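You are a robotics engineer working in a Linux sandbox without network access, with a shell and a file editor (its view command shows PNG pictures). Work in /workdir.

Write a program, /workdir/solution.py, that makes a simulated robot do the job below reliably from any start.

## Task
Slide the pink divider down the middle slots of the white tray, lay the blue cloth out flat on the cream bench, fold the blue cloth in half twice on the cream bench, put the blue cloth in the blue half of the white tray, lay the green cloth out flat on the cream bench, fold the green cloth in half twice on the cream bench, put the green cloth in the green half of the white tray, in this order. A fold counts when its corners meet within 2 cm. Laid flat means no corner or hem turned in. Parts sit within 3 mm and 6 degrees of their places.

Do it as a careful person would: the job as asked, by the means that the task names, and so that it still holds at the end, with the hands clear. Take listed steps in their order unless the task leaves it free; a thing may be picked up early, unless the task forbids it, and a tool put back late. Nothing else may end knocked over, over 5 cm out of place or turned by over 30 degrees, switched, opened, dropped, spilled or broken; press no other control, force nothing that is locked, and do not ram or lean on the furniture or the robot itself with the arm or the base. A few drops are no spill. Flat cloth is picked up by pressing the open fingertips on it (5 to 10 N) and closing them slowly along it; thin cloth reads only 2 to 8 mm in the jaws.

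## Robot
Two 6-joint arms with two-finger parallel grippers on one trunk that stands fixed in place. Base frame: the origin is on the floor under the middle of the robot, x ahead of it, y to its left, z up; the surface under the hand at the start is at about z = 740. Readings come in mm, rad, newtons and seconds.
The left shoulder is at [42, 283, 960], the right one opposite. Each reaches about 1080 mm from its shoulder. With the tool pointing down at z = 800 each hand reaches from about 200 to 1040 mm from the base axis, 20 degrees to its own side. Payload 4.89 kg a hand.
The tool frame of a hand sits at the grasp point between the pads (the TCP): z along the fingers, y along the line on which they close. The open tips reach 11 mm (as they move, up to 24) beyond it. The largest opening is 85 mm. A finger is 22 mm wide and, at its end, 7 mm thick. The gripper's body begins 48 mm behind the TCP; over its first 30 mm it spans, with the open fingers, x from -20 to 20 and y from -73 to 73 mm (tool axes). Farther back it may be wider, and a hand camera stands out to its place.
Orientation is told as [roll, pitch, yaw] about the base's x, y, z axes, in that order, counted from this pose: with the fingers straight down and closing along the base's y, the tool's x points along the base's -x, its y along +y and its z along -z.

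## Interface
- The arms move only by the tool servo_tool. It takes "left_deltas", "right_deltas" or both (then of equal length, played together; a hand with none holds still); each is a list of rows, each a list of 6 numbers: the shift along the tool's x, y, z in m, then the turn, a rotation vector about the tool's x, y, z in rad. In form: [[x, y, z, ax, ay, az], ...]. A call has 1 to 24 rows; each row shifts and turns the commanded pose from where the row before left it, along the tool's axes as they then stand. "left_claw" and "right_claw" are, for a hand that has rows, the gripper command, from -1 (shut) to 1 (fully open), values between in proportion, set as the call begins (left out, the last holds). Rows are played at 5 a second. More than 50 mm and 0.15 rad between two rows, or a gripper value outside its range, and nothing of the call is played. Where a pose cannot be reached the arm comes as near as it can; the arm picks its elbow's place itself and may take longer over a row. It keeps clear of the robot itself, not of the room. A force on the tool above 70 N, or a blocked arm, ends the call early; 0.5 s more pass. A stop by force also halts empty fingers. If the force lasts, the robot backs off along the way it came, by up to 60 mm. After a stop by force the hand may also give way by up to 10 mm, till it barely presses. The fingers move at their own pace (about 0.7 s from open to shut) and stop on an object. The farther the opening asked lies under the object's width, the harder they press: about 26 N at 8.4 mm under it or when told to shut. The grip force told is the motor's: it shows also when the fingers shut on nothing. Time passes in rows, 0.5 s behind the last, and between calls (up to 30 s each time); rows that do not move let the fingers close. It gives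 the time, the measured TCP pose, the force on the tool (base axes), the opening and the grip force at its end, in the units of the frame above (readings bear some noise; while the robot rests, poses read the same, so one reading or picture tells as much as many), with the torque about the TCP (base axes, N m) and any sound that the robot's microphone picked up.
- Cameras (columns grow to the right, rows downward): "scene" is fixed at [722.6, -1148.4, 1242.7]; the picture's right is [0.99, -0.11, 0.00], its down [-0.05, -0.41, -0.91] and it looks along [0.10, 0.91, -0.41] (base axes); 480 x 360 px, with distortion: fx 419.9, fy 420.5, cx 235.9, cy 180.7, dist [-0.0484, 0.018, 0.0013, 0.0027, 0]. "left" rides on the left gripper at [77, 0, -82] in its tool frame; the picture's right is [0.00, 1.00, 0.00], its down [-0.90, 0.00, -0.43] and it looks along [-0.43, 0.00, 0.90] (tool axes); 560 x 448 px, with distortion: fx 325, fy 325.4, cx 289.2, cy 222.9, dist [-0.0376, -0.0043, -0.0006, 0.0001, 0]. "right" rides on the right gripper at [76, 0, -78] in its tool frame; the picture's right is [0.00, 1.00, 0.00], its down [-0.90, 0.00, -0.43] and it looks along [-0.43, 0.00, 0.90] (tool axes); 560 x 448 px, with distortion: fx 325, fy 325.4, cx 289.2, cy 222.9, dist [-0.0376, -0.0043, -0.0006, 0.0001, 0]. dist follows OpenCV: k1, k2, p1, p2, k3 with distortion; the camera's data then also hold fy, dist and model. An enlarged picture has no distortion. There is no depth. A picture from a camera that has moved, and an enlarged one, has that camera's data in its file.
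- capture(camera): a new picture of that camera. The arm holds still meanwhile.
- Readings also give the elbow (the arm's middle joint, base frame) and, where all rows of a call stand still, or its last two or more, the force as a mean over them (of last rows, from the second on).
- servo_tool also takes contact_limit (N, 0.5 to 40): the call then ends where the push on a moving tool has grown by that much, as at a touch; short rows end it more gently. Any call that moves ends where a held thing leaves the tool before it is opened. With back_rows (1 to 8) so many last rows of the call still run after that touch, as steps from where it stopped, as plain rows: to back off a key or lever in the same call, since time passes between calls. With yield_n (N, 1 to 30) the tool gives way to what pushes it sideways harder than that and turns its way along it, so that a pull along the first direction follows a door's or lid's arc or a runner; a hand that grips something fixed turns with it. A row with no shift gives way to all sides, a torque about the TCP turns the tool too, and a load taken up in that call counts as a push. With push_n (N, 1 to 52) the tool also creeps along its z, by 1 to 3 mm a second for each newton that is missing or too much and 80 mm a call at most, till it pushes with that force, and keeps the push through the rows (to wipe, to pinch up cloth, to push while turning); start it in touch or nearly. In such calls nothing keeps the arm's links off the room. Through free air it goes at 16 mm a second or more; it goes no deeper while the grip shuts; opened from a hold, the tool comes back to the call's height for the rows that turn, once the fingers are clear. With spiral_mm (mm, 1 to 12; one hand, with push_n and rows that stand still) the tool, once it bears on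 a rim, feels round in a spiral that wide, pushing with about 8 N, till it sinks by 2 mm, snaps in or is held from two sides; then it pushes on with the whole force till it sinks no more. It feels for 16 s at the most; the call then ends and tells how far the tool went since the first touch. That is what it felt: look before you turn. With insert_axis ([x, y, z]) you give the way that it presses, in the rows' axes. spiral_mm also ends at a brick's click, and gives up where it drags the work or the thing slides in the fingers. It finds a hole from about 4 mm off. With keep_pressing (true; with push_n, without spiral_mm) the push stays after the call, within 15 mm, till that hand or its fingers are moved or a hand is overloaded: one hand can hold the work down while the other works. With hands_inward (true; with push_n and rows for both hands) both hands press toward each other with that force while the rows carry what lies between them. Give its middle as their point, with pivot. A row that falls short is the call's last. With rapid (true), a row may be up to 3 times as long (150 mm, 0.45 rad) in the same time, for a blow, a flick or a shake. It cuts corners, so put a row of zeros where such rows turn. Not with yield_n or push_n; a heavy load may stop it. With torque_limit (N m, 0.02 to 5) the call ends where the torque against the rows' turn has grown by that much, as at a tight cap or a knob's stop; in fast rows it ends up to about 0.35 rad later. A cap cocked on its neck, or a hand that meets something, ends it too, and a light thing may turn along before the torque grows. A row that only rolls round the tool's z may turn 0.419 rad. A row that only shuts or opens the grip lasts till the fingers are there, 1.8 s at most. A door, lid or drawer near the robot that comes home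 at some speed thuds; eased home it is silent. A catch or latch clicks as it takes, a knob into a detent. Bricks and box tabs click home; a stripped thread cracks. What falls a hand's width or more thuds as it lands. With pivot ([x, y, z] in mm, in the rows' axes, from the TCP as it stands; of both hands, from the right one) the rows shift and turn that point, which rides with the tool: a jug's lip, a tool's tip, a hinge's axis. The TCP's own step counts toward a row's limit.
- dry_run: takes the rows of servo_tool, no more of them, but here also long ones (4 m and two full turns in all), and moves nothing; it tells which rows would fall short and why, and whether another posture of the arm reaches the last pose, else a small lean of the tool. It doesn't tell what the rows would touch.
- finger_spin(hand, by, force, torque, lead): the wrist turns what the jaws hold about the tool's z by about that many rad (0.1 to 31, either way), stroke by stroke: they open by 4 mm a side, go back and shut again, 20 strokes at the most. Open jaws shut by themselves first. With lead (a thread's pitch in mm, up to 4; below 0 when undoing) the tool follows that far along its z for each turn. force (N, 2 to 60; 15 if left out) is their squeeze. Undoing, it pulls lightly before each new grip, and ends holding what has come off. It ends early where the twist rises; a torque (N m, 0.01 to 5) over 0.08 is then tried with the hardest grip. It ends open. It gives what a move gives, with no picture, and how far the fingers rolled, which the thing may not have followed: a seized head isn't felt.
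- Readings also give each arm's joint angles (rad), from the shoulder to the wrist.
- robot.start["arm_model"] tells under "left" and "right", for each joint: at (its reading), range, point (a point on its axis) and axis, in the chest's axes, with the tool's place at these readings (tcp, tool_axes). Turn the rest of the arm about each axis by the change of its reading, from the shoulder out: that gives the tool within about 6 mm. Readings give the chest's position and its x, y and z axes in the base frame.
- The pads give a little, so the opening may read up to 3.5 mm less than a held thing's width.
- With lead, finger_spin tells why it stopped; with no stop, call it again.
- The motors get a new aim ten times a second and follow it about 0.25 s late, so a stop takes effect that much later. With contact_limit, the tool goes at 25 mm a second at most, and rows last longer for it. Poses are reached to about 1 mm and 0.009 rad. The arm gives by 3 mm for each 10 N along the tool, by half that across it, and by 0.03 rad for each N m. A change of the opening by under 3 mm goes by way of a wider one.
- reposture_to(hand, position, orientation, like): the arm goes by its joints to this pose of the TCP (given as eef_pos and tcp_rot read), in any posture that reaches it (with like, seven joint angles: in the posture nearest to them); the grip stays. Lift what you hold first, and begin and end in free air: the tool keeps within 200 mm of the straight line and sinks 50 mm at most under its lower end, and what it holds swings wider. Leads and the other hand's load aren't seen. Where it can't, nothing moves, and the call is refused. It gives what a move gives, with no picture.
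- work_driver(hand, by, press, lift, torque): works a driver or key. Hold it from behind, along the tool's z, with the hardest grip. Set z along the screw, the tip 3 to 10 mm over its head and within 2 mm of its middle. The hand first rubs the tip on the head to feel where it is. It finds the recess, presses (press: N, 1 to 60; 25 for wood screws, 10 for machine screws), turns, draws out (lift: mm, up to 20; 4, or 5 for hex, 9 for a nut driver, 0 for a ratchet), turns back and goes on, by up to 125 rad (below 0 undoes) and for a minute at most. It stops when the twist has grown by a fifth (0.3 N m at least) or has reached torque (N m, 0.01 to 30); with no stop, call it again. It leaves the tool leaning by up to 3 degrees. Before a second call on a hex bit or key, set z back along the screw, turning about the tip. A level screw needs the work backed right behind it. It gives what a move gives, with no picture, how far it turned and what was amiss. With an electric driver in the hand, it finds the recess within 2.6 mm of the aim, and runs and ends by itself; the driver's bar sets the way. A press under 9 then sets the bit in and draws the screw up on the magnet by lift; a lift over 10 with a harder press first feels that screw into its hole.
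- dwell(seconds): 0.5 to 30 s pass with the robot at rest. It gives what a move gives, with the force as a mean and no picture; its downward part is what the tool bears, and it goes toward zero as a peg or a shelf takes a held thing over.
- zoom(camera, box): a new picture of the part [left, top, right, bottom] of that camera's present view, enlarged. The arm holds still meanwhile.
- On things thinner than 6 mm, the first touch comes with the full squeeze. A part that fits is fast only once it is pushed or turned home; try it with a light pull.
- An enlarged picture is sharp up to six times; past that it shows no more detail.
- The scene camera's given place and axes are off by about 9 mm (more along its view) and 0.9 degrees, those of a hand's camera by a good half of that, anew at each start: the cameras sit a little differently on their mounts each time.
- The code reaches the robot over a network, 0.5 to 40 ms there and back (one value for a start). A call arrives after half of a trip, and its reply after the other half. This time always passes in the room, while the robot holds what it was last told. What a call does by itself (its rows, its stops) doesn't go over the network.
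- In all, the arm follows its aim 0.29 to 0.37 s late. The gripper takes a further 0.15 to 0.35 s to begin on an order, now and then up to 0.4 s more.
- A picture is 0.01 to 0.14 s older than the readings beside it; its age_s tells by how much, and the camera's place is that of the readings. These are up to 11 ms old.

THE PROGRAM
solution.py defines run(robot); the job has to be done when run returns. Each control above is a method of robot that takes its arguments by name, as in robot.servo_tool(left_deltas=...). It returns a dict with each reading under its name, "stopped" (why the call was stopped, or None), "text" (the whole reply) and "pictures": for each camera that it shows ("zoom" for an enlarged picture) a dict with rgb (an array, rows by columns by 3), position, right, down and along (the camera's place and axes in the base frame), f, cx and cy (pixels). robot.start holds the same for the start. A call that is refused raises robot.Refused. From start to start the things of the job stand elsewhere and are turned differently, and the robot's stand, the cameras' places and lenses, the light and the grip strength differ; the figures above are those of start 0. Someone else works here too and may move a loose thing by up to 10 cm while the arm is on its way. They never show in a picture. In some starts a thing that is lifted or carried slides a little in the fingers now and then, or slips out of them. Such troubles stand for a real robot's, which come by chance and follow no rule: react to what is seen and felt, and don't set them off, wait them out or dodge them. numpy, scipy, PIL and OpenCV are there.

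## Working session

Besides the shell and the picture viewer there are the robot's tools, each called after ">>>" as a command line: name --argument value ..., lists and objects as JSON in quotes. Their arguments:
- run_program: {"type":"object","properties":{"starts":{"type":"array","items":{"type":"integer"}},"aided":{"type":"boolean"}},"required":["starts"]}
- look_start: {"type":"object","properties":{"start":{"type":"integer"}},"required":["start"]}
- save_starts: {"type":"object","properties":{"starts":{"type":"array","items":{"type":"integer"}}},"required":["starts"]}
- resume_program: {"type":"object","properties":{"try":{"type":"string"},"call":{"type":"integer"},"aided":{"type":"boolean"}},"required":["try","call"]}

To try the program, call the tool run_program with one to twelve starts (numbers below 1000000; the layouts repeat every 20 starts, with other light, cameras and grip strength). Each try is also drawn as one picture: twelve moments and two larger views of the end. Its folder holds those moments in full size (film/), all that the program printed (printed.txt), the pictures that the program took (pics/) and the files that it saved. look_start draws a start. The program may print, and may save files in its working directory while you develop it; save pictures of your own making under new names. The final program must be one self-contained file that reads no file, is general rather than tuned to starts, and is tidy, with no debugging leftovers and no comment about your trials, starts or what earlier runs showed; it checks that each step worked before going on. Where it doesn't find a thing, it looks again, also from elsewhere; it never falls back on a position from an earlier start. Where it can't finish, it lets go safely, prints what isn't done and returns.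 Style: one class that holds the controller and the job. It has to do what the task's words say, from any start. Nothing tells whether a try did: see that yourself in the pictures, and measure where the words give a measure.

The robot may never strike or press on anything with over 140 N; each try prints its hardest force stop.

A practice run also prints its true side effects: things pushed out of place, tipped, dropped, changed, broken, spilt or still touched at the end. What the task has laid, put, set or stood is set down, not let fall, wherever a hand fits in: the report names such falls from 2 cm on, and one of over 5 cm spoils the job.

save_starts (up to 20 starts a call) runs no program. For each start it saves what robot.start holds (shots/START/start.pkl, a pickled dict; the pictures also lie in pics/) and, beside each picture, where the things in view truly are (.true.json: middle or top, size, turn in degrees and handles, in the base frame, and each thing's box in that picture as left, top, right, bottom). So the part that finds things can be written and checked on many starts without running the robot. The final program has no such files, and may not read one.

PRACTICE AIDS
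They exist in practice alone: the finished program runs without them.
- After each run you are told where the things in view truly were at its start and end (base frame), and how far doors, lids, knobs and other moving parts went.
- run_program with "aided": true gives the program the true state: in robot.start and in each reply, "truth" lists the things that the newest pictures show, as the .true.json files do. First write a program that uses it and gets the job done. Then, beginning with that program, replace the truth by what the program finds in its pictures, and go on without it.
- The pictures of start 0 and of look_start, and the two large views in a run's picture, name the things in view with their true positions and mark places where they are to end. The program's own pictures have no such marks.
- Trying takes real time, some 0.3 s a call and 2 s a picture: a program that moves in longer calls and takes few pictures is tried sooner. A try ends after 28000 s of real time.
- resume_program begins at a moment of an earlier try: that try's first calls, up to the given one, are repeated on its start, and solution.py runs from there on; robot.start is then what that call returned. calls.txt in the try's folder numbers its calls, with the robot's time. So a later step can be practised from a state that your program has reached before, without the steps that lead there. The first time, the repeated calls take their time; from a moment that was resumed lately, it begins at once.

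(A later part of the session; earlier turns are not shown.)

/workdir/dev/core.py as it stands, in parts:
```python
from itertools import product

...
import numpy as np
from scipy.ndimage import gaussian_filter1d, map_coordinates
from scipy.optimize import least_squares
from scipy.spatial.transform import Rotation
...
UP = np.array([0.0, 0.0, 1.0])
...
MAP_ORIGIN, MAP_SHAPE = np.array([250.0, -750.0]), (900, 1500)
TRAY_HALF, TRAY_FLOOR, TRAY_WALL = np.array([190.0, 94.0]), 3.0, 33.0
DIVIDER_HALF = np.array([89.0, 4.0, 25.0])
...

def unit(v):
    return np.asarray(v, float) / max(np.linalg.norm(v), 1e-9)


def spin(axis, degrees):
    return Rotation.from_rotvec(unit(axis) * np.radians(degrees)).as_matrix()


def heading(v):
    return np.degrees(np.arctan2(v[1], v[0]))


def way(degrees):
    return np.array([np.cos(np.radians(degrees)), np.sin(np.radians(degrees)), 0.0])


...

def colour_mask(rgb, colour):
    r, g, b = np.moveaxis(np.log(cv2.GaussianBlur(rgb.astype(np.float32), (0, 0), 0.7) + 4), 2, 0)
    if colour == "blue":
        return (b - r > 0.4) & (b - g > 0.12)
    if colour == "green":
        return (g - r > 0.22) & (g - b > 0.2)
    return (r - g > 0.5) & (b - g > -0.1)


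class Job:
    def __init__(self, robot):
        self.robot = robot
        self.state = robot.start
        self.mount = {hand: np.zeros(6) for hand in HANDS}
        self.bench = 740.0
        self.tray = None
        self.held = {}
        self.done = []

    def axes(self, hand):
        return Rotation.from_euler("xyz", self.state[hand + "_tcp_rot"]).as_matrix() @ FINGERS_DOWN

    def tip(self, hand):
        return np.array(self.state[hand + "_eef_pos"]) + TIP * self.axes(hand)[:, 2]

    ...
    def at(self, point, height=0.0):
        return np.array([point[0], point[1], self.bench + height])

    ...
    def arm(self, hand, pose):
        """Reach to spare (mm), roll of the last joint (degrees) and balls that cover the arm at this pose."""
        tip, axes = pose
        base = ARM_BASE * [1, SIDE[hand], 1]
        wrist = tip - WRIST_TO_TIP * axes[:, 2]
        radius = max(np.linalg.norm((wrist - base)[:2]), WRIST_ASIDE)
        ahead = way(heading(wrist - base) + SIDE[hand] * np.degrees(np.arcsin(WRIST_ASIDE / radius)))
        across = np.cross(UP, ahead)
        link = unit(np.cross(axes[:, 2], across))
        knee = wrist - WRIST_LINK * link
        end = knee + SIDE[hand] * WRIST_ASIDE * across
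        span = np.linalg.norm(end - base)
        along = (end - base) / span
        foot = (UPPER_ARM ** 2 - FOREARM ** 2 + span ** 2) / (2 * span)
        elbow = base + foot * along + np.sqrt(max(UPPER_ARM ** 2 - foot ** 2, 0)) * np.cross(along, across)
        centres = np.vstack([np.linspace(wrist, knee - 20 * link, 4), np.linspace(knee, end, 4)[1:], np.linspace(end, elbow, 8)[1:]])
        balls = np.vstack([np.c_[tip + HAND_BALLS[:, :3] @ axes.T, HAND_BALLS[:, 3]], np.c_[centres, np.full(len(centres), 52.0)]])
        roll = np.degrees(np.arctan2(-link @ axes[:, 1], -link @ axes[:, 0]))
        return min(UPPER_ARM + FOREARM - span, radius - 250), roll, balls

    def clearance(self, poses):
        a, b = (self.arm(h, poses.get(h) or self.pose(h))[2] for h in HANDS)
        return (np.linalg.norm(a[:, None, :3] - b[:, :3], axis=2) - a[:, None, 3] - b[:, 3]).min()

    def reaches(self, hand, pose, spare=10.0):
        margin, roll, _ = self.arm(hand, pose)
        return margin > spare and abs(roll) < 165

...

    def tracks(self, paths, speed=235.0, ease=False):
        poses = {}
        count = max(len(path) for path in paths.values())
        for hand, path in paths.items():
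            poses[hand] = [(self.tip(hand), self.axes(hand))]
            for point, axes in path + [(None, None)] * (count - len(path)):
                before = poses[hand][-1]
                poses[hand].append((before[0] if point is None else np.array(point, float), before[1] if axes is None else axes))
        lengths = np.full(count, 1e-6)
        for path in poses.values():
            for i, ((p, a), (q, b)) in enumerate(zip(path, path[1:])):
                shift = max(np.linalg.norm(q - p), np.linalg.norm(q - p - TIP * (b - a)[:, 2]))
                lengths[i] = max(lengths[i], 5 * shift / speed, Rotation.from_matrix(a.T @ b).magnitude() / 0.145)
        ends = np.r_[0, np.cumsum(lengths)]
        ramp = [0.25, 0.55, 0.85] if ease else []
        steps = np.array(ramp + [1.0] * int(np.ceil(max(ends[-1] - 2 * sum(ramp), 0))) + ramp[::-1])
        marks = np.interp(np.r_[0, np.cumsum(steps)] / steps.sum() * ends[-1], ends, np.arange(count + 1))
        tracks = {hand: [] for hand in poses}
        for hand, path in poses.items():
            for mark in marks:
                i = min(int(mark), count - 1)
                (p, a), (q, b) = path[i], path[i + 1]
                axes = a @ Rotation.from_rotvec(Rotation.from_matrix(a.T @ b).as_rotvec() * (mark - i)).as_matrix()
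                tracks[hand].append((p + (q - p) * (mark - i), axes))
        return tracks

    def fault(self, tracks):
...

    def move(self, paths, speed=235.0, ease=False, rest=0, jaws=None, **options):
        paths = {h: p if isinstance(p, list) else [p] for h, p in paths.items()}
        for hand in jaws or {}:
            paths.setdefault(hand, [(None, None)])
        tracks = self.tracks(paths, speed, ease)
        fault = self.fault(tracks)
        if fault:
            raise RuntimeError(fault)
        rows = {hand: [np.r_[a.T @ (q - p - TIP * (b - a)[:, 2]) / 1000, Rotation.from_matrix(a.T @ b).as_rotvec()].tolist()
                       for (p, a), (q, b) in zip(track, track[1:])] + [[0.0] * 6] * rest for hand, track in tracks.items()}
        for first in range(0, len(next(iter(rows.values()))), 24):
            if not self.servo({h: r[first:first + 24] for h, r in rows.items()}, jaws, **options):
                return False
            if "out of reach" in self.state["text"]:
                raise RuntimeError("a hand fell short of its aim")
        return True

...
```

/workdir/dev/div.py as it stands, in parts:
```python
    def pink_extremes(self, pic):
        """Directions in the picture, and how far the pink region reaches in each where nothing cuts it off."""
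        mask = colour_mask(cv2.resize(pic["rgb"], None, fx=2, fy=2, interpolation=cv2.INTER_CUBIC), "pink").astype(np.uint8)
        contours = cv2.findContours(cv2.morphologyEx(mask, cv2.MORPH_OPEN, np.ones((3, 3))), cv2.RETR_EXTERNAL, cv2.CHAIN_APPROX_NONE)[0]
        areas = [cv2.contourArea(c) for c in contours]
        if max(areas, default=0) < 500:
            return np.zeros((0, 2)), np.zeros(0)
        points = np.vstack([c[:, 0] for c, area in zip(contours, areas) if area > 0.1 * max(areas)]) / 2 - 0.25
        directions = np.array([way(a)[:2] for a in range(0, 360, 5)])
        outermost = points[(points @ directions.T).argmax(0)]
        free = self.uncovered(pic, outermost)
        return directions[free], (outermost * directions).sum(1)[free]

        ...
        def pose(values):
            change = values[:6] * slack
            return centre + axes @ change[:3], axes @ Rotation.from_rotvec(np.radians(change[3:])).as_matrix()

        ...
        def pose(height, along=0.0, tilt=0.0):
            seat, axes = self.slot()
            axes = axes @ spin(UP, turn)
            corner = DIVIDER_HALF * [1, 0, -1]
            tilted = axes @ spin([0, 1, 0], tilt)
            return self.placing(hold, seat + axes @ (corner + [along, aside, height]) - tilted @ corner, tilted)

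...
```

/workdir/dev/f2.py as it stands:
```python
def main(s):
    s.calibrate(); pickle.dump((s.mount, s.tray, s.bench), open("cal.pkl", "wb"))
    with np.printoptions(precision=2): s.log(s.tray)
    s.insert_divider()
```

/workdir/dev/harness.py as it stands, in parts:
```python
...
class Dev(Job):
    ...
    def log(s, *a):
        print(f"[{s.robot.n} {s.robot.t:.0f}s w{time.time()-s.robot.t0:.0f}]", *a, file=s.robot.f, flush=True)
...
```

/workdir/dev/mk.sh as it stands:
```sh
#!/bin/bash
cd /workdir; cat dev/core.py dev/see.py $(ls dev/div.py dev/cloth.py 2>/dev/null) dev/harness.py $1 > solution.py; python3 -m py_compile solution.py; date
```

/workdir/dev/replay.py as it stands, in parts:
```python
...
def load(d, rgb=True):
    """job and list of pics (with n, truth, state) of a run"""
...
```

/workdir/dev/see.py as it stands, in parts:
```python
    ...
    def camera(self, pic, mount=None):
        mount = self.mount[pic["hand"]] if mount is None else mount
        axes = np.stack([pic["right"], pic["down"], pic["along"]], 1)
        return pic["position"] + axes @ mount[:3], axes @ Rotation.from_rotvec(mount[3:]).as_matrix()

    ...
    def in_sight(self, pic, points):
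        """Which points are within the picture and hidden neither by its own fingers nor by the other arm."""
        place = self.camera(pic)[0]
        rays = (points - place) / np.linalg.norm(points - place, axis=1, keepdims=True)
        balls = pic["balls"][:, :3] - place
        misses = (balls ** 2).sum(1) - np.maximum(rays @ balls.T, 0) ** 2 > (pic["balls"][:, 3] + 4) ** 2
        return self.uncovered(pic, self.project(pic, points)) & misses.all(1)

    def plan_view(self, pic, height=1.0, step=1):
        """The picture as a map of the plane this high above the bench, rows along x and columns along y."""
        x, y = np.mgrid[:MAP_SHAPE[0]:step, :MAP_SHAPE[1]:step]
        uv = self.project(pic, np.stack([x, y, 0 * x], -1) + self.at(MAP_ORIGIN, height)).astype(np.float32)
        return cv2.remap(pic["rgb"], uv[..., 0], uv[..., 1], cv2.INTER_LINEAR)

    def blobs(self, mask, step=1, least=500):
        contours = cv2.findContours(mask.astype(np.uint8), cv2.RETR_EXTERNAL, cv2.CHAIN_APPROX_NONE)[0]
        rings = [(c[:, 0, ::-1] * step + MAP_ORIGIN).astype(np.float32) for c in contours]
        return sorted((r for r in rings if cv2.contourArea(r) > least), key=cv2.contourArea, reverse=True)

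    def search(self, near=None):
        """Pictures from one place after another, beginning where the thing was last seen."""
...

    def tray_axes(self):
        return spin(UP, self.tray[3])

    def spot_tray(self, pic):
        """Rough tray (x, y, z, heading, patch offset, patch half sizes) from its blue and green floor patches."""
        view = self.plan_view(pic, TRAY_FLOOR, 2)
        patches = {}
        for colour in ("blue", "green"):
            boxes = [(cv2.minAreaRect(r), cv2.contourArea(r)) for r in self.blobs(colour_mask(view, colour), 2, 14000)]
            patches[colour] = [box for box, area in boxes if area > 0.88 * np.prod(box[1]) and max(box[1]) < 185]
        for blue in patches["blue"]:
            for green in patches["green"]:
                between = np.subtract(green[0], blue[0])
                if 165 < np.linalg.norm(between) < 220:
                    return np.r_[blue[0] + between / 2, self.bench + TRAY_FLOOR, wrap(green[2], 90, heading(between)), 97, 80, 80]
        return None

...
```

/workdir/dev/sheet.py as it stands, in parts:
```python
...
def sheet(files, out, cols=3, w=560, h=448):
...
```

View /workdir/view/s.png

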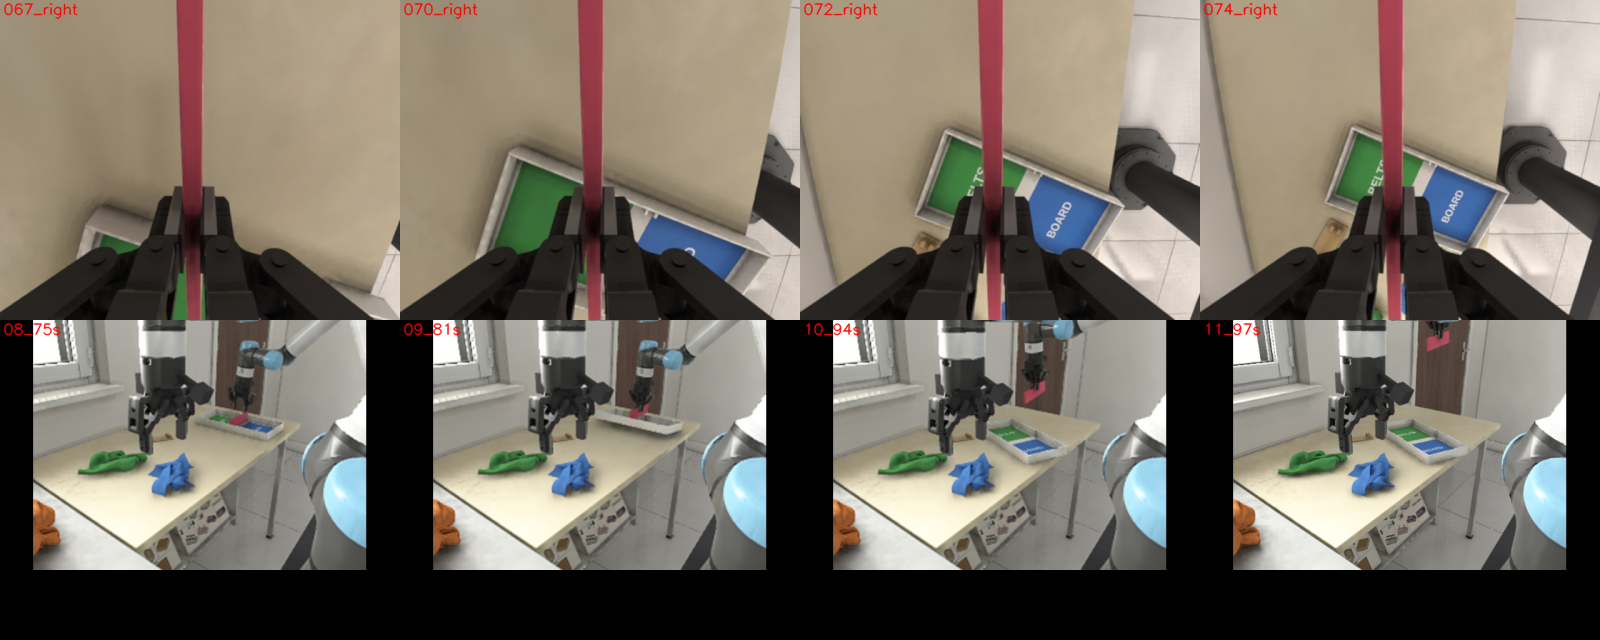

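```bash
cd /workdir && python3 - <<'EOF'
p='/workdir/dev/core.py'; s=open(p).read()
s=s.replace("np.array([190.0, 94.0]), 3.0, 33.0","np.array([190.0, 94.0]), 3.5, 32.5")
s=s.replace('''def colour_mask''','''def leaned(axes, toward, degrees):
    return spin(np.cross(UP, toward), degrees) @ axes


def touching(axes, opening):
    """How high the point between the shut fingertips is when the fingers, this far open, touch the ground."""
    short = 57 - np.sqrt(57 ** 2 - max(opening / 2 - 6, 0) ** 2)
    return np.abs(axes[2]) @ [11, opening / 2 + 6, -short]


def colour_mask''')
s=s.replace("radius - 250), roll","radius - 250, wrist[0] - 270), roll")
s=s.replace("def tracks(self, paths, speed=235.0, ease=False):\n","def tracks(self, paths, speed=235.0, ease=False, start=None):\n        \"\"\"The poses, row by row, that take the hands through these paths together.\"\"\"\n")
s=s.replace("poses[hand] = [(self.tip(hand), self.axes(hand))]","poses[hand] = [start[hand] if start else self.pose(hand)]")
s=s.replace('''    def move(self''','''    def playable(self, stages):
        """Whether the hands can pass through these stages, each of which gives a pose for every hand that moves."""
        if not all(self.clearance(stage) > 6 and all(self.reaches(*item) for item in stage.items()) for stage in stages):
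            return False
        return not self.fault(self.tracks({hand: [stage[hand] for stage in stages] for hand in stages[0]}, start=stages[0]))

    def play(self, stages, **options):
        return self.move({hand: [stage[hand] for stage in stages] for hand in stages[0]}, **options)

    def rise(self, hands, height, **options):
        return self.move({hand: (self.tip(hand) + height * UP, None) for hand in hands}, **options)

    def move(self''',1)
s=s.replace('''        self.done = []
''','''        self.done = []
        self.top = np.zeros(MAP_SHAPE, np.uint8)
        self.things = {}
''')
open(p,'w').write(s)

p='/workdir/dev/see.py'; s=open(p).read()
s=s.replace('''    def tray_axes(self):
        return spin(UP, self.tray[3])

''','')
s+='''    def tray_ring(self, margin=0.0):
        return rectangle(self.tray, self.tray[3], TRAY_HALF + margin)

    def note_bench(self, pic):
        """Add the part of the bench top that this picture shows to the map of it."""
        view = cv2.GaussianBlur(self.plan_view(pic, 0, 4), (0, 0), 0.8).astype(float)
        cells = np.argwhere(np.ones(view.shape[:2])) * 4 + MAP_ORIGIN
        seen = self.in_sight(pic, np.c_[cells, np.full(len(cells), self.bench)]).reshape(view.shape[:2])
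        r, g, b = np.moveaxis(np.log(view + 4), 2, 0)
        warm, red = (r + g) / 2 - b, r - g
        below = np.linalg.norm(cells - self.camera(pic)[0][:2], axis=1).reshape(seen.shape) < 220
        plain = seen & below & (np.abs(red) < 0.25) & (warm > 0) & (view.max(2) < 245)
        cream = seen & (np.abs(warm - np.median(warm[plain])) < 0.45 * np.median(warm[plain])) & (np.abs(red - np.median(red[plain])) < 0.07)
        for ring in self.blobs(cv2.morphologyEx(cream.astype(np.uint8), cv2.MORPH_OPEN, np.ones((5, 5))), 4)[:1]:
            paint(self.top, cv2.convexHull(ring)[:, 0], 1)

    def room(self, name, metric=cv2.DIST_L2):
        """A map of the distance to the bench's edge, the tray and every thing but the named one."""
        free = self.top.copy()
        for ring in [self.tray_ring()] + [ring for other, ring in self.things.items() if other != name]:
            paint(free, ring, 0)
        return cv2.distanceTransform(free, metric, 3)

    def work_spot(self, name):
        """The middle of the widest free square of the bench that both hands can work on."""
        x, y = np.indices(MAP_SHAPE) + MAP_ORIGIN[:, None, None]
        remote = np.hypot(x - 590, 0.6 * y)
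        merit = np.minimum(self.room(name, cv2.DIST_C), 165) - 0.03 * remote - np.maximum(remote - 70, 0)
        return self.at(np.unravel_index(merit.argmax(), MAP_SHAPE) + MAP_ORIGIN)

    def survey(self):
        for pic in islice(self.search(), 2):
            self.note_bench(pic)
            for colour in COLOURS:
                ring = self.outline(pic, colour)
                if ring is not None and area(ring) > area(self.things.get(colour, ring[:3])):
                    self.things[colour] = ring
        cells = cv2.findNonZero(self.top)
        paint(self.top, cv2.convexHull(cells)[:, 0, ::-1] + MAP_ORIGIN, 1)

    def outline(self, pic, colour):
        """The cloth's outline on the bench, anticlockwise, a point for each millimetre."""
        mask = colour_mask(self.plan_view(pic), colour).astype(np.uint8)
        paint(mask, self.tray_ring(), 0)
        rings = self.blobs(cv2.morphologyEx(mask, cv2.MORPH_CLOSE, np.ones((3, 3))), least=2500)
        if not rings:
            return None
        ring = gaussian_filter1d(rings[0].astype(float), 1.0, axis=0, mode="wrap")
        ring = np.vstack([ring, ring[:1]])[::int(np.sign(cv2.contourArea(rings[0], True)))]
        run = np.r_[0, np.cumsum(np.linalg.norm(np.diff(ring, axis=0), axis=1))]
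        marks = np.arange(0, run[-1], 1.0)
        return np.c_[np.interp(marks, run, ring[:, 0]), np.interp(marks, run, ring[:, 1]), np.full(len(marks), self.bench)]

    def corners(self, pic, ring):
        """The points of the outline, each with a doubt that is low where it looks like one of the cloth's own corners."""
        back, ahead = np.roll(ring, 12, 0) - ring, np.roll(ring, -12, 0) - ring
        angles = (heading(back.T) - heading(ahead.T)) % 360
        seen = self.in_sight(pic, ring)
        found = []
        for i in np.flatnonzero((angles == minimum_filter1d(angles, 31, mode="wrap")) & (angles < 155)):
            if not seen.take(range(i - 24, i + 25), mode="wrap").all():
                continue
            sides = [fit_line(ring.take(i + sign * np.arange(5, 30), 0, mode="wrap")) for sign in (1, -1)]
            angle = (heading(sides[1][1]) - heading(sides[0][1])) % 360
            apex = crossing(*sides)
            blunt = np.linalg.norm(apex - ring[i])
            bend = max(side[2] for side in sides)
            doubt = ((angle - 87) / (9 if angle > 87 else 14)) ** 2 + (max(blunt - 2, 0) / 1.5) ** 2 + (bend / 0.8) ** 2
            found.append(Corner(doubt, apex if blunt < 4 else ring[i], way(heading(sides[0][1]) + angle / 2 + 180), sides[0][1], sides[1][1], (angle, blunt, bend)))
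        return sorted(found, key=lambda corner: corner.doubt)

    def quad(self, ring):
        """The four corners of the quadrangle that fits the outline, and how far the two are apart at most."""
        box = cv2.boxPoints(cv2.minAreaRect(ring[:, :2].astype(np.float32)))
        marks = np.sort(np.linalg.norm(ring[:, None, :2] - box, axis=2).argmin(0))
        spans = np.diff(np.r_[marks, marks[0] + len(ring)])
        if spans.min() < 40:
            return ring[marks], np.inf
        sides = [fit_line(ring.take(np.arange(i + n // 8, i + n - n // 8), 0, mode="wrap")) for i, n in zip(marks, spans)]
        corners = np.array([crossing(sides[k - 1], sides[k]) for k in range(4)])
        rim = np.vstack([np.linspace(corners[k - 1], corners[k], 150) for k in range(4)])
        distances = np.linalg.norm(ring[:, None] - rim, axis=2)
        return corners, max(distances.min(0).max(), distances.min(1).max())

    def find_cloth(self, colour):
        """A picture of the whole cloth and its outline in it."""
        near = self.things[colour].mean(0) if colour in self.things else None
        for pic in self.search(near):
            ring = self.outline(pic, colour)
            if ring is not None and not self.in_sight(pic, ring).all():
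                pic = next(self.search((ring.min(0) + ring.max(0)) / 2))
                ring = self.outline(pic, colour)
            if ring is not None:
                self.things[colour] = ring
                return pic, ring
        raise RuntimeError(f"the {colour} cloth was not found")

'''
open(p,'w').write(s)

p='/workdir/dev/core.py'; s=open(p).read()
s=s.replace("from itertools import product","from collections import namedtuple\nfrom itertools import islice, permutations, product")
s=s.replace("map_coordinates\n","map_coordinates, minimum_filter1d\n",1)
s=s.replace('''

def unit(v):''','''COLOURS = ("blue", "green")
LONGEST_HEM = 275.0
CORNER_GAP, CORNER_INSET = 40.0, 28.0
Corner = namedtuple("Corner", "doubt point beak ahead back dbg")


def unit(v):''',1)
s=s.replace('''def colour_mask''','''def fit_line(points):
    """A point on the line through these points, its direction from the first to the last, and their scatter."""
    middle = points.mean(0)
    _, spread, axes = np.linalg.svd(points - middle, full_matrices=False)
    return middle, axes[0] * np.sign(axes[0] @ (points[-1] - points[0]) + 1e-9), spread[1] / np.sqrt(len(points))


def crossing(first, second):
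    normal = np.cross(UP, second[1])
    return first[0] + first[1] * ((second[0] - first[0]) @ normal) / (first[1] @ normal + 1e-9)


def rectangle(centre, degrees, half):
    return centre[:2] + np.array([[1, 1], [-1, 1], [-1, -1], [1, -1]]) * half @ spin(UP, degrees)[:2, :2].T


def area(ring):
    return cv2.contourArea(ring[:, :2].astype(np.float32))


def paint(chart, ring, value):
    cv2.fillPoly(chart, [np.round(ring[:, :2] - MAP_ORIGIN)[:, ::-1].astype(np.int32)], value)


def read(chart, point):
    return chart[tuple(np.clip(point[:2] - MAP_ORIGIN, 0, np.array(MAP_SHAPE) - 1).astype(int))]


def colour_mask''',1)
open(p,'w').write(s)
EOF
sed -i 's/for c, area in zip(contours, areas) if area >/for c, size in zip(contours, areas) if size >/' dev/div.py; sed -i 's/for box, area in boxes if area >/for box, size in boxes if size >/' dev/see.py
dev/mk.sh dev/f2.py; cat > dev/t4.py <<'EOF'
from replay import *
from sheet import sheet
ims = []
for d in sorted(glob.glob("/workdir/runs/02[01]_*") + glob.glob("/workdir/runs/019_*")):
    j, P = load(d); p = P[0]
    j.note_bench(p); v = j.plan_view(p)[:, :, ::-1].copy()
    cv2.drawContours(v, cv2.findContours(j.top, 0, 2)[0], -1, (0, 0, 255), 5); ims.append(v)
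    print(np.argwhere(j.top).min(0) + S.MAP_ORIGIN, end=" ")
sheet(ims, "/workdir/view/s.png", 5, 320, 192)
EOF
python3 dev/t4.py
```

```text
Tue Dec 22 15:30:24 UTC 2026
[ 554. -234.] [ 554. -250.] [ 554. -258.] [ 554. -226.] [ 550. -230.] [ 554. -258.] [ 458. -442.] [ 466. -430.] [ 462. -438.] [ 458. -434.] [ 466. -442.] [ 462. -430.] [ 462. -442.] [ 462. -438.] [ 462. -438.] [ 474. -446.] [ 470. -430.] [ 462. -422.] [ 478. -442.] [ 462. -430.] 
```

View /workdir/view/s.png

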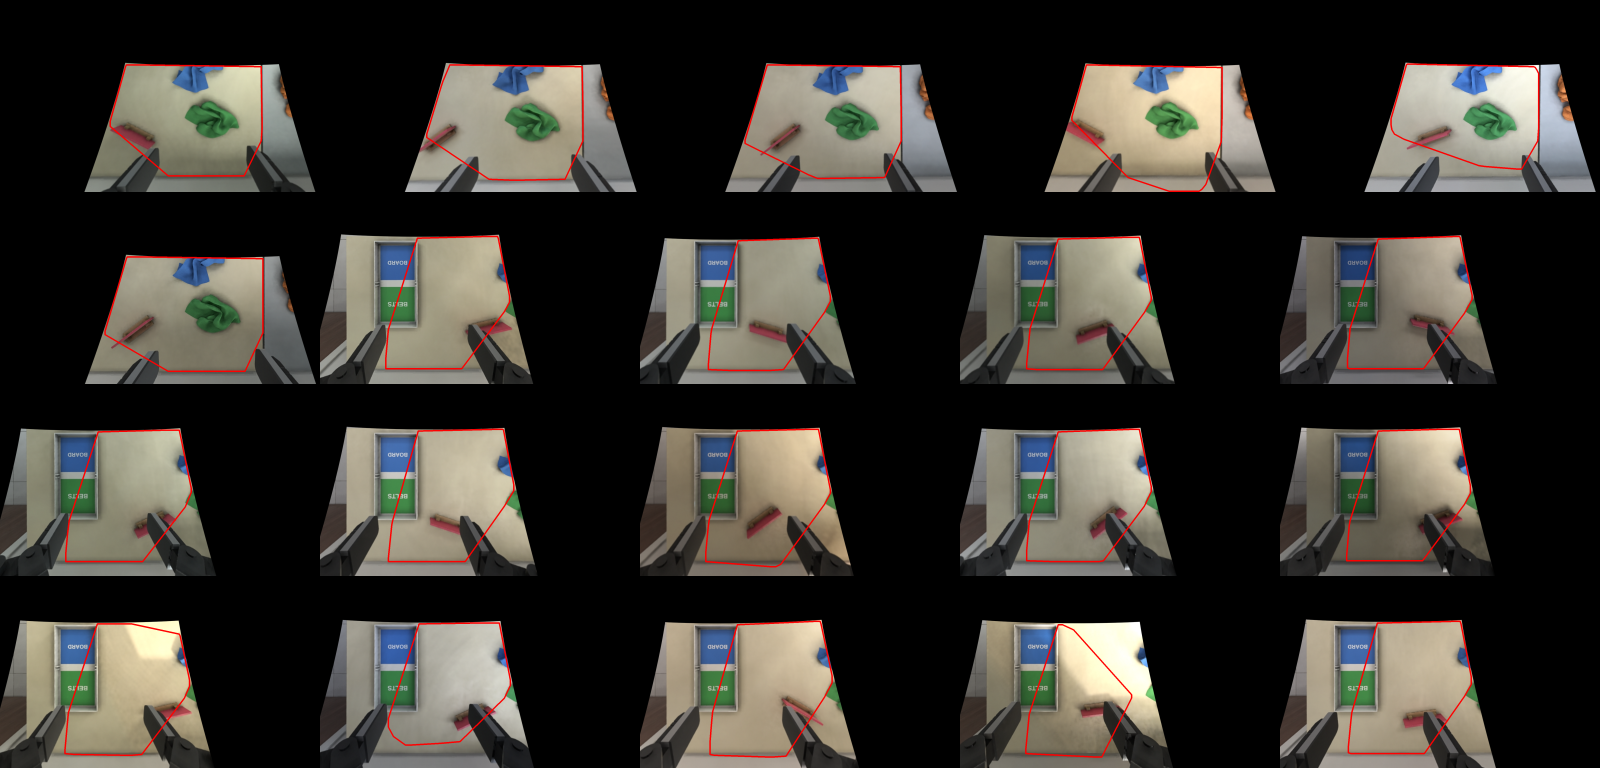

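```bash
cd /workdir; ls dev; wc -l dev/*.py; cat dev/mk.sh; cat dev/core.py
```

```text
base.py
cal.py
col.py
core.py
div.py
e1.py
e10.py
e11.py
e12.py
e2.py
e3.py
e4.py
e5.py
e6.py
e7.py
e8.py
e9.py
ex.py
f1.py
f2.py
fake.py
harness.py
last.sh
mk.sh
pics.py
rec.py
replay.py
see.py
sheet.py
t1.py
t2.py
t3.py
t4.py
   72 dev/base.py
   57 dev/cal.py
   18 dev/col.py
  258 dev/core.py
  156 dev/div.py
   18 dev/e1.py
   22 dev/e10.py
   25 dev/e11.py
   34 dev/e12.py
   22 dev/e2.py
   15 dev/e3.py
    2 dev/e4.py
    6 dev/e5.py
   17 dev/e6.py
   22 dev/e7.py
   28 dev/e8.py
   17 dev/e9.py
   46 dev/ex.py
   10 dev/f1.py
    4 dev/f2.py
   21 dev/fake.py
   46 dev/harness.py
    6 dev/pics.py
    7 dev/rec.py
   25 dev/replay.py
  273 dev/see.py
   14 dev/sheet.py
   11 dev/t1.py
   11 dev/t2.py
    8 dev/t3.py
    9 dev/t4.py
 1280 total
#!/bin/bash
cd /workdir; cat dev/core.py dev/see.py $(ls dev/div.py dev/cloth.py 2>/dev/null) dev/harness.py $1 > solution.py; python3 -m py_compile solution.py; date
from collections import namedtuple
from itertools import islice, permutations, product

import cv2
import numpy as np
from scipy.ndimage import gaussian_filter1d, map_coordinates, minimum_filter1d
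from scipy.optimize import least_squares
from scipy.spatial.transform import Rotation

HANDS = ("left", "right")
SIDE = {"left": 1.0, "right": -1.0}
OTHER = {"left": "right", "right": "left"}
UP = np.array([0.0, 0.0, 1.0])
FINGERS_DOWN = np.diag([-1.0, 1.0, -1.0])
TIP = 24.0
OPEN = 85.0
ARM_BASE = np.array([60.0, 420.0, 960.0])
UPPER_ARM, FOREARM, WRIST_ASIDE, WRIST_LINK, WRIST_TO_TIP = 425.0, 392.0, 127.0, 100.0, 266.0
HAND_BALLS = np.array([[0, 10, -12, 14], [0, -10, -12, 14], [0, 18, -40, 21], [0, -18, -40, 21], [0, 40, -65, 22],
                       [0, -40, -65, 22], [0, 50, -88, 22], [0, -50, -88, 22], [0, 0, -85, 30], [0, 0, -130, 42],
                       [0, 0, -170, 42], [0, 0, -210, 45], [0, 0, -250, 48], [0, 0, -290, 48], [80, 0, -116, 25],
                       [-42, 0, -122, 24]], float)
CAMERA = np.array([77.0, 0.0, -104.0])
MAP_ORIGIN, MAP_SHAPE = np.array([250.0, -750.0]), (900, 1500)
TRAY_HALF, TRAY_FLOOR, TRAY_WALL = np.array([190.0, 94.0]), 3.5, 32.5
DIVIDER_HALF = np.array([89.0, 4.0, 25.0])
BOX = np.array([[x, y, z] for x in (-1, 1) for y in (-1, 1) for z in (-1, 1)], float)
COLOURS = ("blue", "green")
LONGEST_HEM = 275.0
CORNER_GAP, CORNER_INSET = 40.0, 28.0
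Corner = namedtuple("Corner", "doubt point beak ahead back dbg")


def unit(v):
    return np.asarray(v, float) / max(np.linalg.norm(v), 1e-9)


def spin(axis, degrees):
    return Rotation.from_rotvec(unit(axis) * np.radians(degrees)).as_matrix()


def heading(v):
    return np.degrees(np.arctan2(v[1], v[0]))


def way(degrees):
    return np.array([np.cos(np.radians(degrees)), np.sin(np.radians(degrees)), 0.0])


def wrap(degrees, period=360.0, about=0.0):
    return about + (degrees - about + period / 2) % period - period / 2


def attitude(yaw=0.0, pitch=0.0, roll=0.0):
    return Rotation.from_euler("xyz", [roll, pitch, yaw], degrees=True).as_matrix() @ FINGERS_DOWN


def leaned(axes, toward, degrees):
    return spin(np.cross(UP, toward), degrees) @ axes


def touching(axes, opening):
    """How high the point between the shut fingertips is when the fingers, this far open, touch the ground."""
    short = 57 - np.sqrt(57 ** 2 - max(opening / 2 - 6, 0) ** 2)
    return np.abs(axes[2]) @ [11, opening / 2 + 6, -short]


def fit_line(points):
    """A point on the line through these points, its direction from the first to the last, and their scatter."""
    middle = points.mean(0)
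    _, spread, axes = np.linalg.svd(points - middle, full_matrices=False)
    return middle, axes[0] * np.sign(axes[0] @ (points[-1] - points[0]) + 1e-9), spread[1] / np.sqrt(len(points))


def crossing(first, second):
    normal = np.cross(UP, second[1])
    return first[0] + first[1] * ((second[0] - first[0]) @ normal) / (first[1] @ normal + 1e-9)


def rectangle(centre, degrees, half):
    return centre[:2] + np.array([[1, 1], [-1, 1], [-1, -1], [1, -1]]) * half @ spin(UP, degrees)[:2, :2].T


def area(ring):
    return cv2.contourArea(ring[:, :2].astype(np.float32))


def paint(chart, ring, value):
    cv2.fillPoly(chart, [np.round(ring[:, :2] - MAP_ORIGIN)[:, ::-1].astype(np.int32)], value)


def read(chart, point):
    return chart[tuple(np.clip(point[:2] - MAP_ORIGIN, 0, np.array(MAP_SHAPE) - 1).astype(int))]


def colour_mask(rgb, colour):
    r, g, b = np.moveaxis(np.log(cv2.GaussianBlur(rgb.astype(np.float32), (0, 0), 0.7) + 4), 2, 0)
    if colour == "blue":
        return (b - r > 0.4) & (b - g > 0.12)
    if colour == "green":
        return (g - r > 0.22) & (g - b > 0.2)
    return (r - g > 0.5) & (b - g > -0.1)


class Job:
    def __init__(self, robot):
        self.robot = robot
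        self.state = robot.start
        self.mount = {hand: np.zeros(6) for hand in HANDS}
        self.bench = 740.0
        self.tray = None
        self.held = {}
        self.done = []
        self.top = np.zeros(MAP_SHAPE, np.uint8)
        self.things = {}

    def axes(self, hand):
        return Rotation.from_euler("xyz", self.state[hand + "_tcp_rot"]).as_matrix() @ FINGERS_DOWN

    def tip(self, hand):
        return np.array(self.state[hand + "_eef_pos"]) + TIP * self.axes(hand)[:, 2]

    def opening(self, hand):
        return self.state[hand + "_gripper_width"]

    def at(self, point, height=0.0):
        return np.array([point[0], point[1], self.bench + height])

    def pose(self, hand):
        return self.tip(hand), self.axes(hand)

    def arm(self, hand, pose):
        """Reach to spare (mm), roll of the last joint (degrees) and balls that cover the arm at this pose."""
        tip, axes = pose
        base = ARM_BASE * [1, SIDE[hand], 1]
        wrist = tip - WRIST_TO_TIP * axes[:, 2]
        radius = max(np.linalg.norm((wrist - base)[:2]), WRIST_ASIDE)
        ahead = way(heading(wrist - base) + SIDE[hand] * np.degrees(np.arcsin(WRIST_ASIDE / radius)))
        across = np.cross(UP, ahead)
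        link = unit(np.cross(axes[:, 2], across))
        knee = wrist - WRIST_LINK * link
        end = knee + SIDE[hand] * WRIST_ASIDE * across
        span = np.linalg.norm(end - base)
        along = (end - base) / span
        foot = (UPPER_ARM ** 2 - FOREARM ** 2 + span ** 2) / (2 * span)
        elbow = base + foot * along + np.sqrt(max(UPPER_ARM ** 2 - foot ** 2, 0)) * np.cross(along, across)
        centres = np.vstack([np.linspace(wrist, knee - 20 * link, 4), np.linspace(knee, end, 4)[1:], np.linspace(end, elbow, 8)[1:]])
        balls = np.vstack([np.c_[tip + HAND_BALLS[:, :3] @ axes.T, HAND_BALLS[:, 3]], np.c_[centres, np.full(len(centres), 52.0)]])
        roll = np.degrees(np.arctan2(-link @ axes[:, 1], -link @ axes[:, 0]))
        return min(UPPER_ARM + FOREARM - span, radius - 250, wrist[0] - 270), roll, balls

    def clearance(self, poses):
        a, b = (self.arm(h, poses.get(h) or self.pose(h))[2] for h in HANDS)
        return (np.linalg.norm(a[:, None, :3] - b[:, :3], axis=2) - a[:, None, 3] - b[:, 3]).min()

    def reaches(self, hand, pose, spare=10.0):
        margin, roll, _ = self.arm(hand, pose)
        return margin > spare and abs(roll) < 165

    def servo(self, rows, jaws=None, **options):
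        for hand, width in (jaws or {}).items():
            options[hand + "_claw"] = float(np.clip(2 * width / OPEN - 1, -1, 1))
        self.state = self.robot.servo_tool(**{h + "_deltas": r for h, r in rows.items()}, **options)
        return not self.state["stopped"]

    def tracks(self, paths, speed=235.0, ease=False, start=None):
        """The poses, row by row, that take the hands through these paths together."""
        poses = {}
        count = max(len(path) for path in paths.values())
        for hand, path in paths.items():
            poses[hand] = [start[hand] if start else self.pose(hand)]
            for point, axes in path + [(None, None)] * (count - len(path)):
                before = poses[hand][-1]
                poses[hand].append((before[0] if point is None else np.array(point, float), before[1] if axes is None else axes))
        lengths = np.full(count, 1e-6)
        for path in poses.values():
            for i, ((p, a), (q, b)) in enumerate(zip(path, path[1:])):
                shift = max(np.linalg.norm(q - p), np.linalg.norm(q - p - TIP * (b - a)[:, 2]))
                lengths[i] = max(lengths[i], 5 * shift / speed, Rotation.from_matrix(a.T @ b).magnitude() / 0.145)
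        ends = np.r_[0, np.cumsum(lengths)]
        ramp = [0.25, 0.55, 0.85] if ease else []
        steps = np.array(ramp + [1.0] * int(np.ceil(max(ends[-1] - 2 * sum(ramp), 0))) + ramp[::-1])
        marks = np.interp(np.r_[0, np.cumsum(steps)] / steps.sum() * ends[-1], ends, np.arange(count + 1))
        tracks = {hand: [] for hand in poses}
        for hand, path in poses.items():
            for mark in marks:
                i = min(int(mark), count - 1)
                (p, a), (q, b) = path[i], path[i + 1]
                axes = a @ Rotation.from_rotvec(Rotation.from_matrix(a.T @ b).as_rotvec() * (mark - i)).as_matrix()
                tracks[hand].append((p + (q - p) * (mark - i), axes))
        return tracks

    def fault(self, tracks):
        steps = [dict(zip(tracks, poses)) for poses in zip(*tracks.values())]
        gaps = [self.clearance(poses) for poses in steps]
        if min(gaps) < min(4.0, gaps[0] - 2):
            return "the hands would meet"
        for hand, track in tracks.items():
            margins, rolls = np.array([self.arm(hand, pose)[:2] for pose in track]).T
            if margins.min() < min(2.0, margins[0] - 2) or np.abs(np.unwrap(rolls, period=360)).max() > max(172, abs(rolls[0]) + 1):
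                return f"the {hand} hand cannot reach"
        return None

    def playable(self, stages):
        """Whether the hands can pass through these stages, each of which gives a pose for every hand that moves."""
        if not all(self.clearance(stage) > 6 and all(self.reaches(*item) for item in stage.items()) for stage in stages):
            return False
        return not self.fault(self.tracks({hand: [stage[hand] for stage in stages] for hand in stages[0]}, start=stages[0]))

    def play(self, stages, **options):
        return self.move({hand: [stage[hand] for stage in stages] for hand in stages[0]}, **options)

    def rise(self, hands, height, **options):
        return self.move({hand: (self.tip(hand) + height * UP, None) for hand in hands}, **options)

    def move(self, paths, speed=235.0, ease=False, rest=0, jaws=None, **options):
        paths = {h: p if isinstance(p, list) else [p] for h, p in paths.items()}
        for hand in jaws or {}:
            paths.setdefault(hand, [(None, None)])
        tracks = self.tracks(paths, speed, ease)
        fault = self.fault(tracks)
        if fault:
            raise RuntimeError(fault)
        rows = {hand: [np.r_[a.T @ (q - p - TIP * (b - a)[:, 2]) / 1000, Rotation.from_matrix(a.T @ b).as_rotvec()].tolist()
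                       for (p, a), (q, b) in zip(track, track[1:])] + [[0.0] * 6] * rest for hand, track in tracks.items()}
        for first in range(0, len(next(iter(rows.values()))), 24):
            if not self.servo({h: r[first:first + 24] for h, r in rows.items()}, jaws, **options):
                return False
            if "out of reach" in self.state["text"]:
                raise RuntimeError("a hand fell short of its aim")
        return True

    def routes(self, goals):
        """Paths to these poses that stay above the things on the bench and within the roll of the wrists."""
        paths = {}
        for hand, (point, axes) in goals.items():
            start, before = self.pose(hand)
            first, last = (np.r_[p[:2], max(p[2], self.bench + 75)] for p in (start, point))
            middle = before @ Rotation.from_rotvec(Rotation.from_matrix(before.T @ axes).as_rotvec() / 2).as_matrix()
            rolls = [self.arm(hand, pose)[1] for pose in ((first, before), ((first + last) / 2, middle), (last, axes))]
            if abs(wrap(rolls[1] - (rolls[0] + rolls[2]) / 2)) > 90:
                middle = middle @ spin(UP, 180)
            paths[hand] = [(first, before), ((first + last) / 2, middle), (last, axes), (point, axes)]
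        return paths

    def parked(self, hand):
        return self.at([400, 430 * SIDE[hand]], 230), attitude()

    def travel(self, goals, **options):
        """Go to these poses; a free hand that is in the way steps aside first."""
        for hand in set(HANDS) - set(goals) - set(self.held):
            if self.fault(self.tracks(self.routes(goals))) or self.clearance(goals) < 60:
                self.move(self.routes({hand: self.parked(hand)}))
        return self.move(self.routes(goals), **options)

    def set_jaws(self, jaws, rest=4, **options):
        return self.servo({h: [[0.0] * 6] * rest for h in jaws}, jaws, **options)
```

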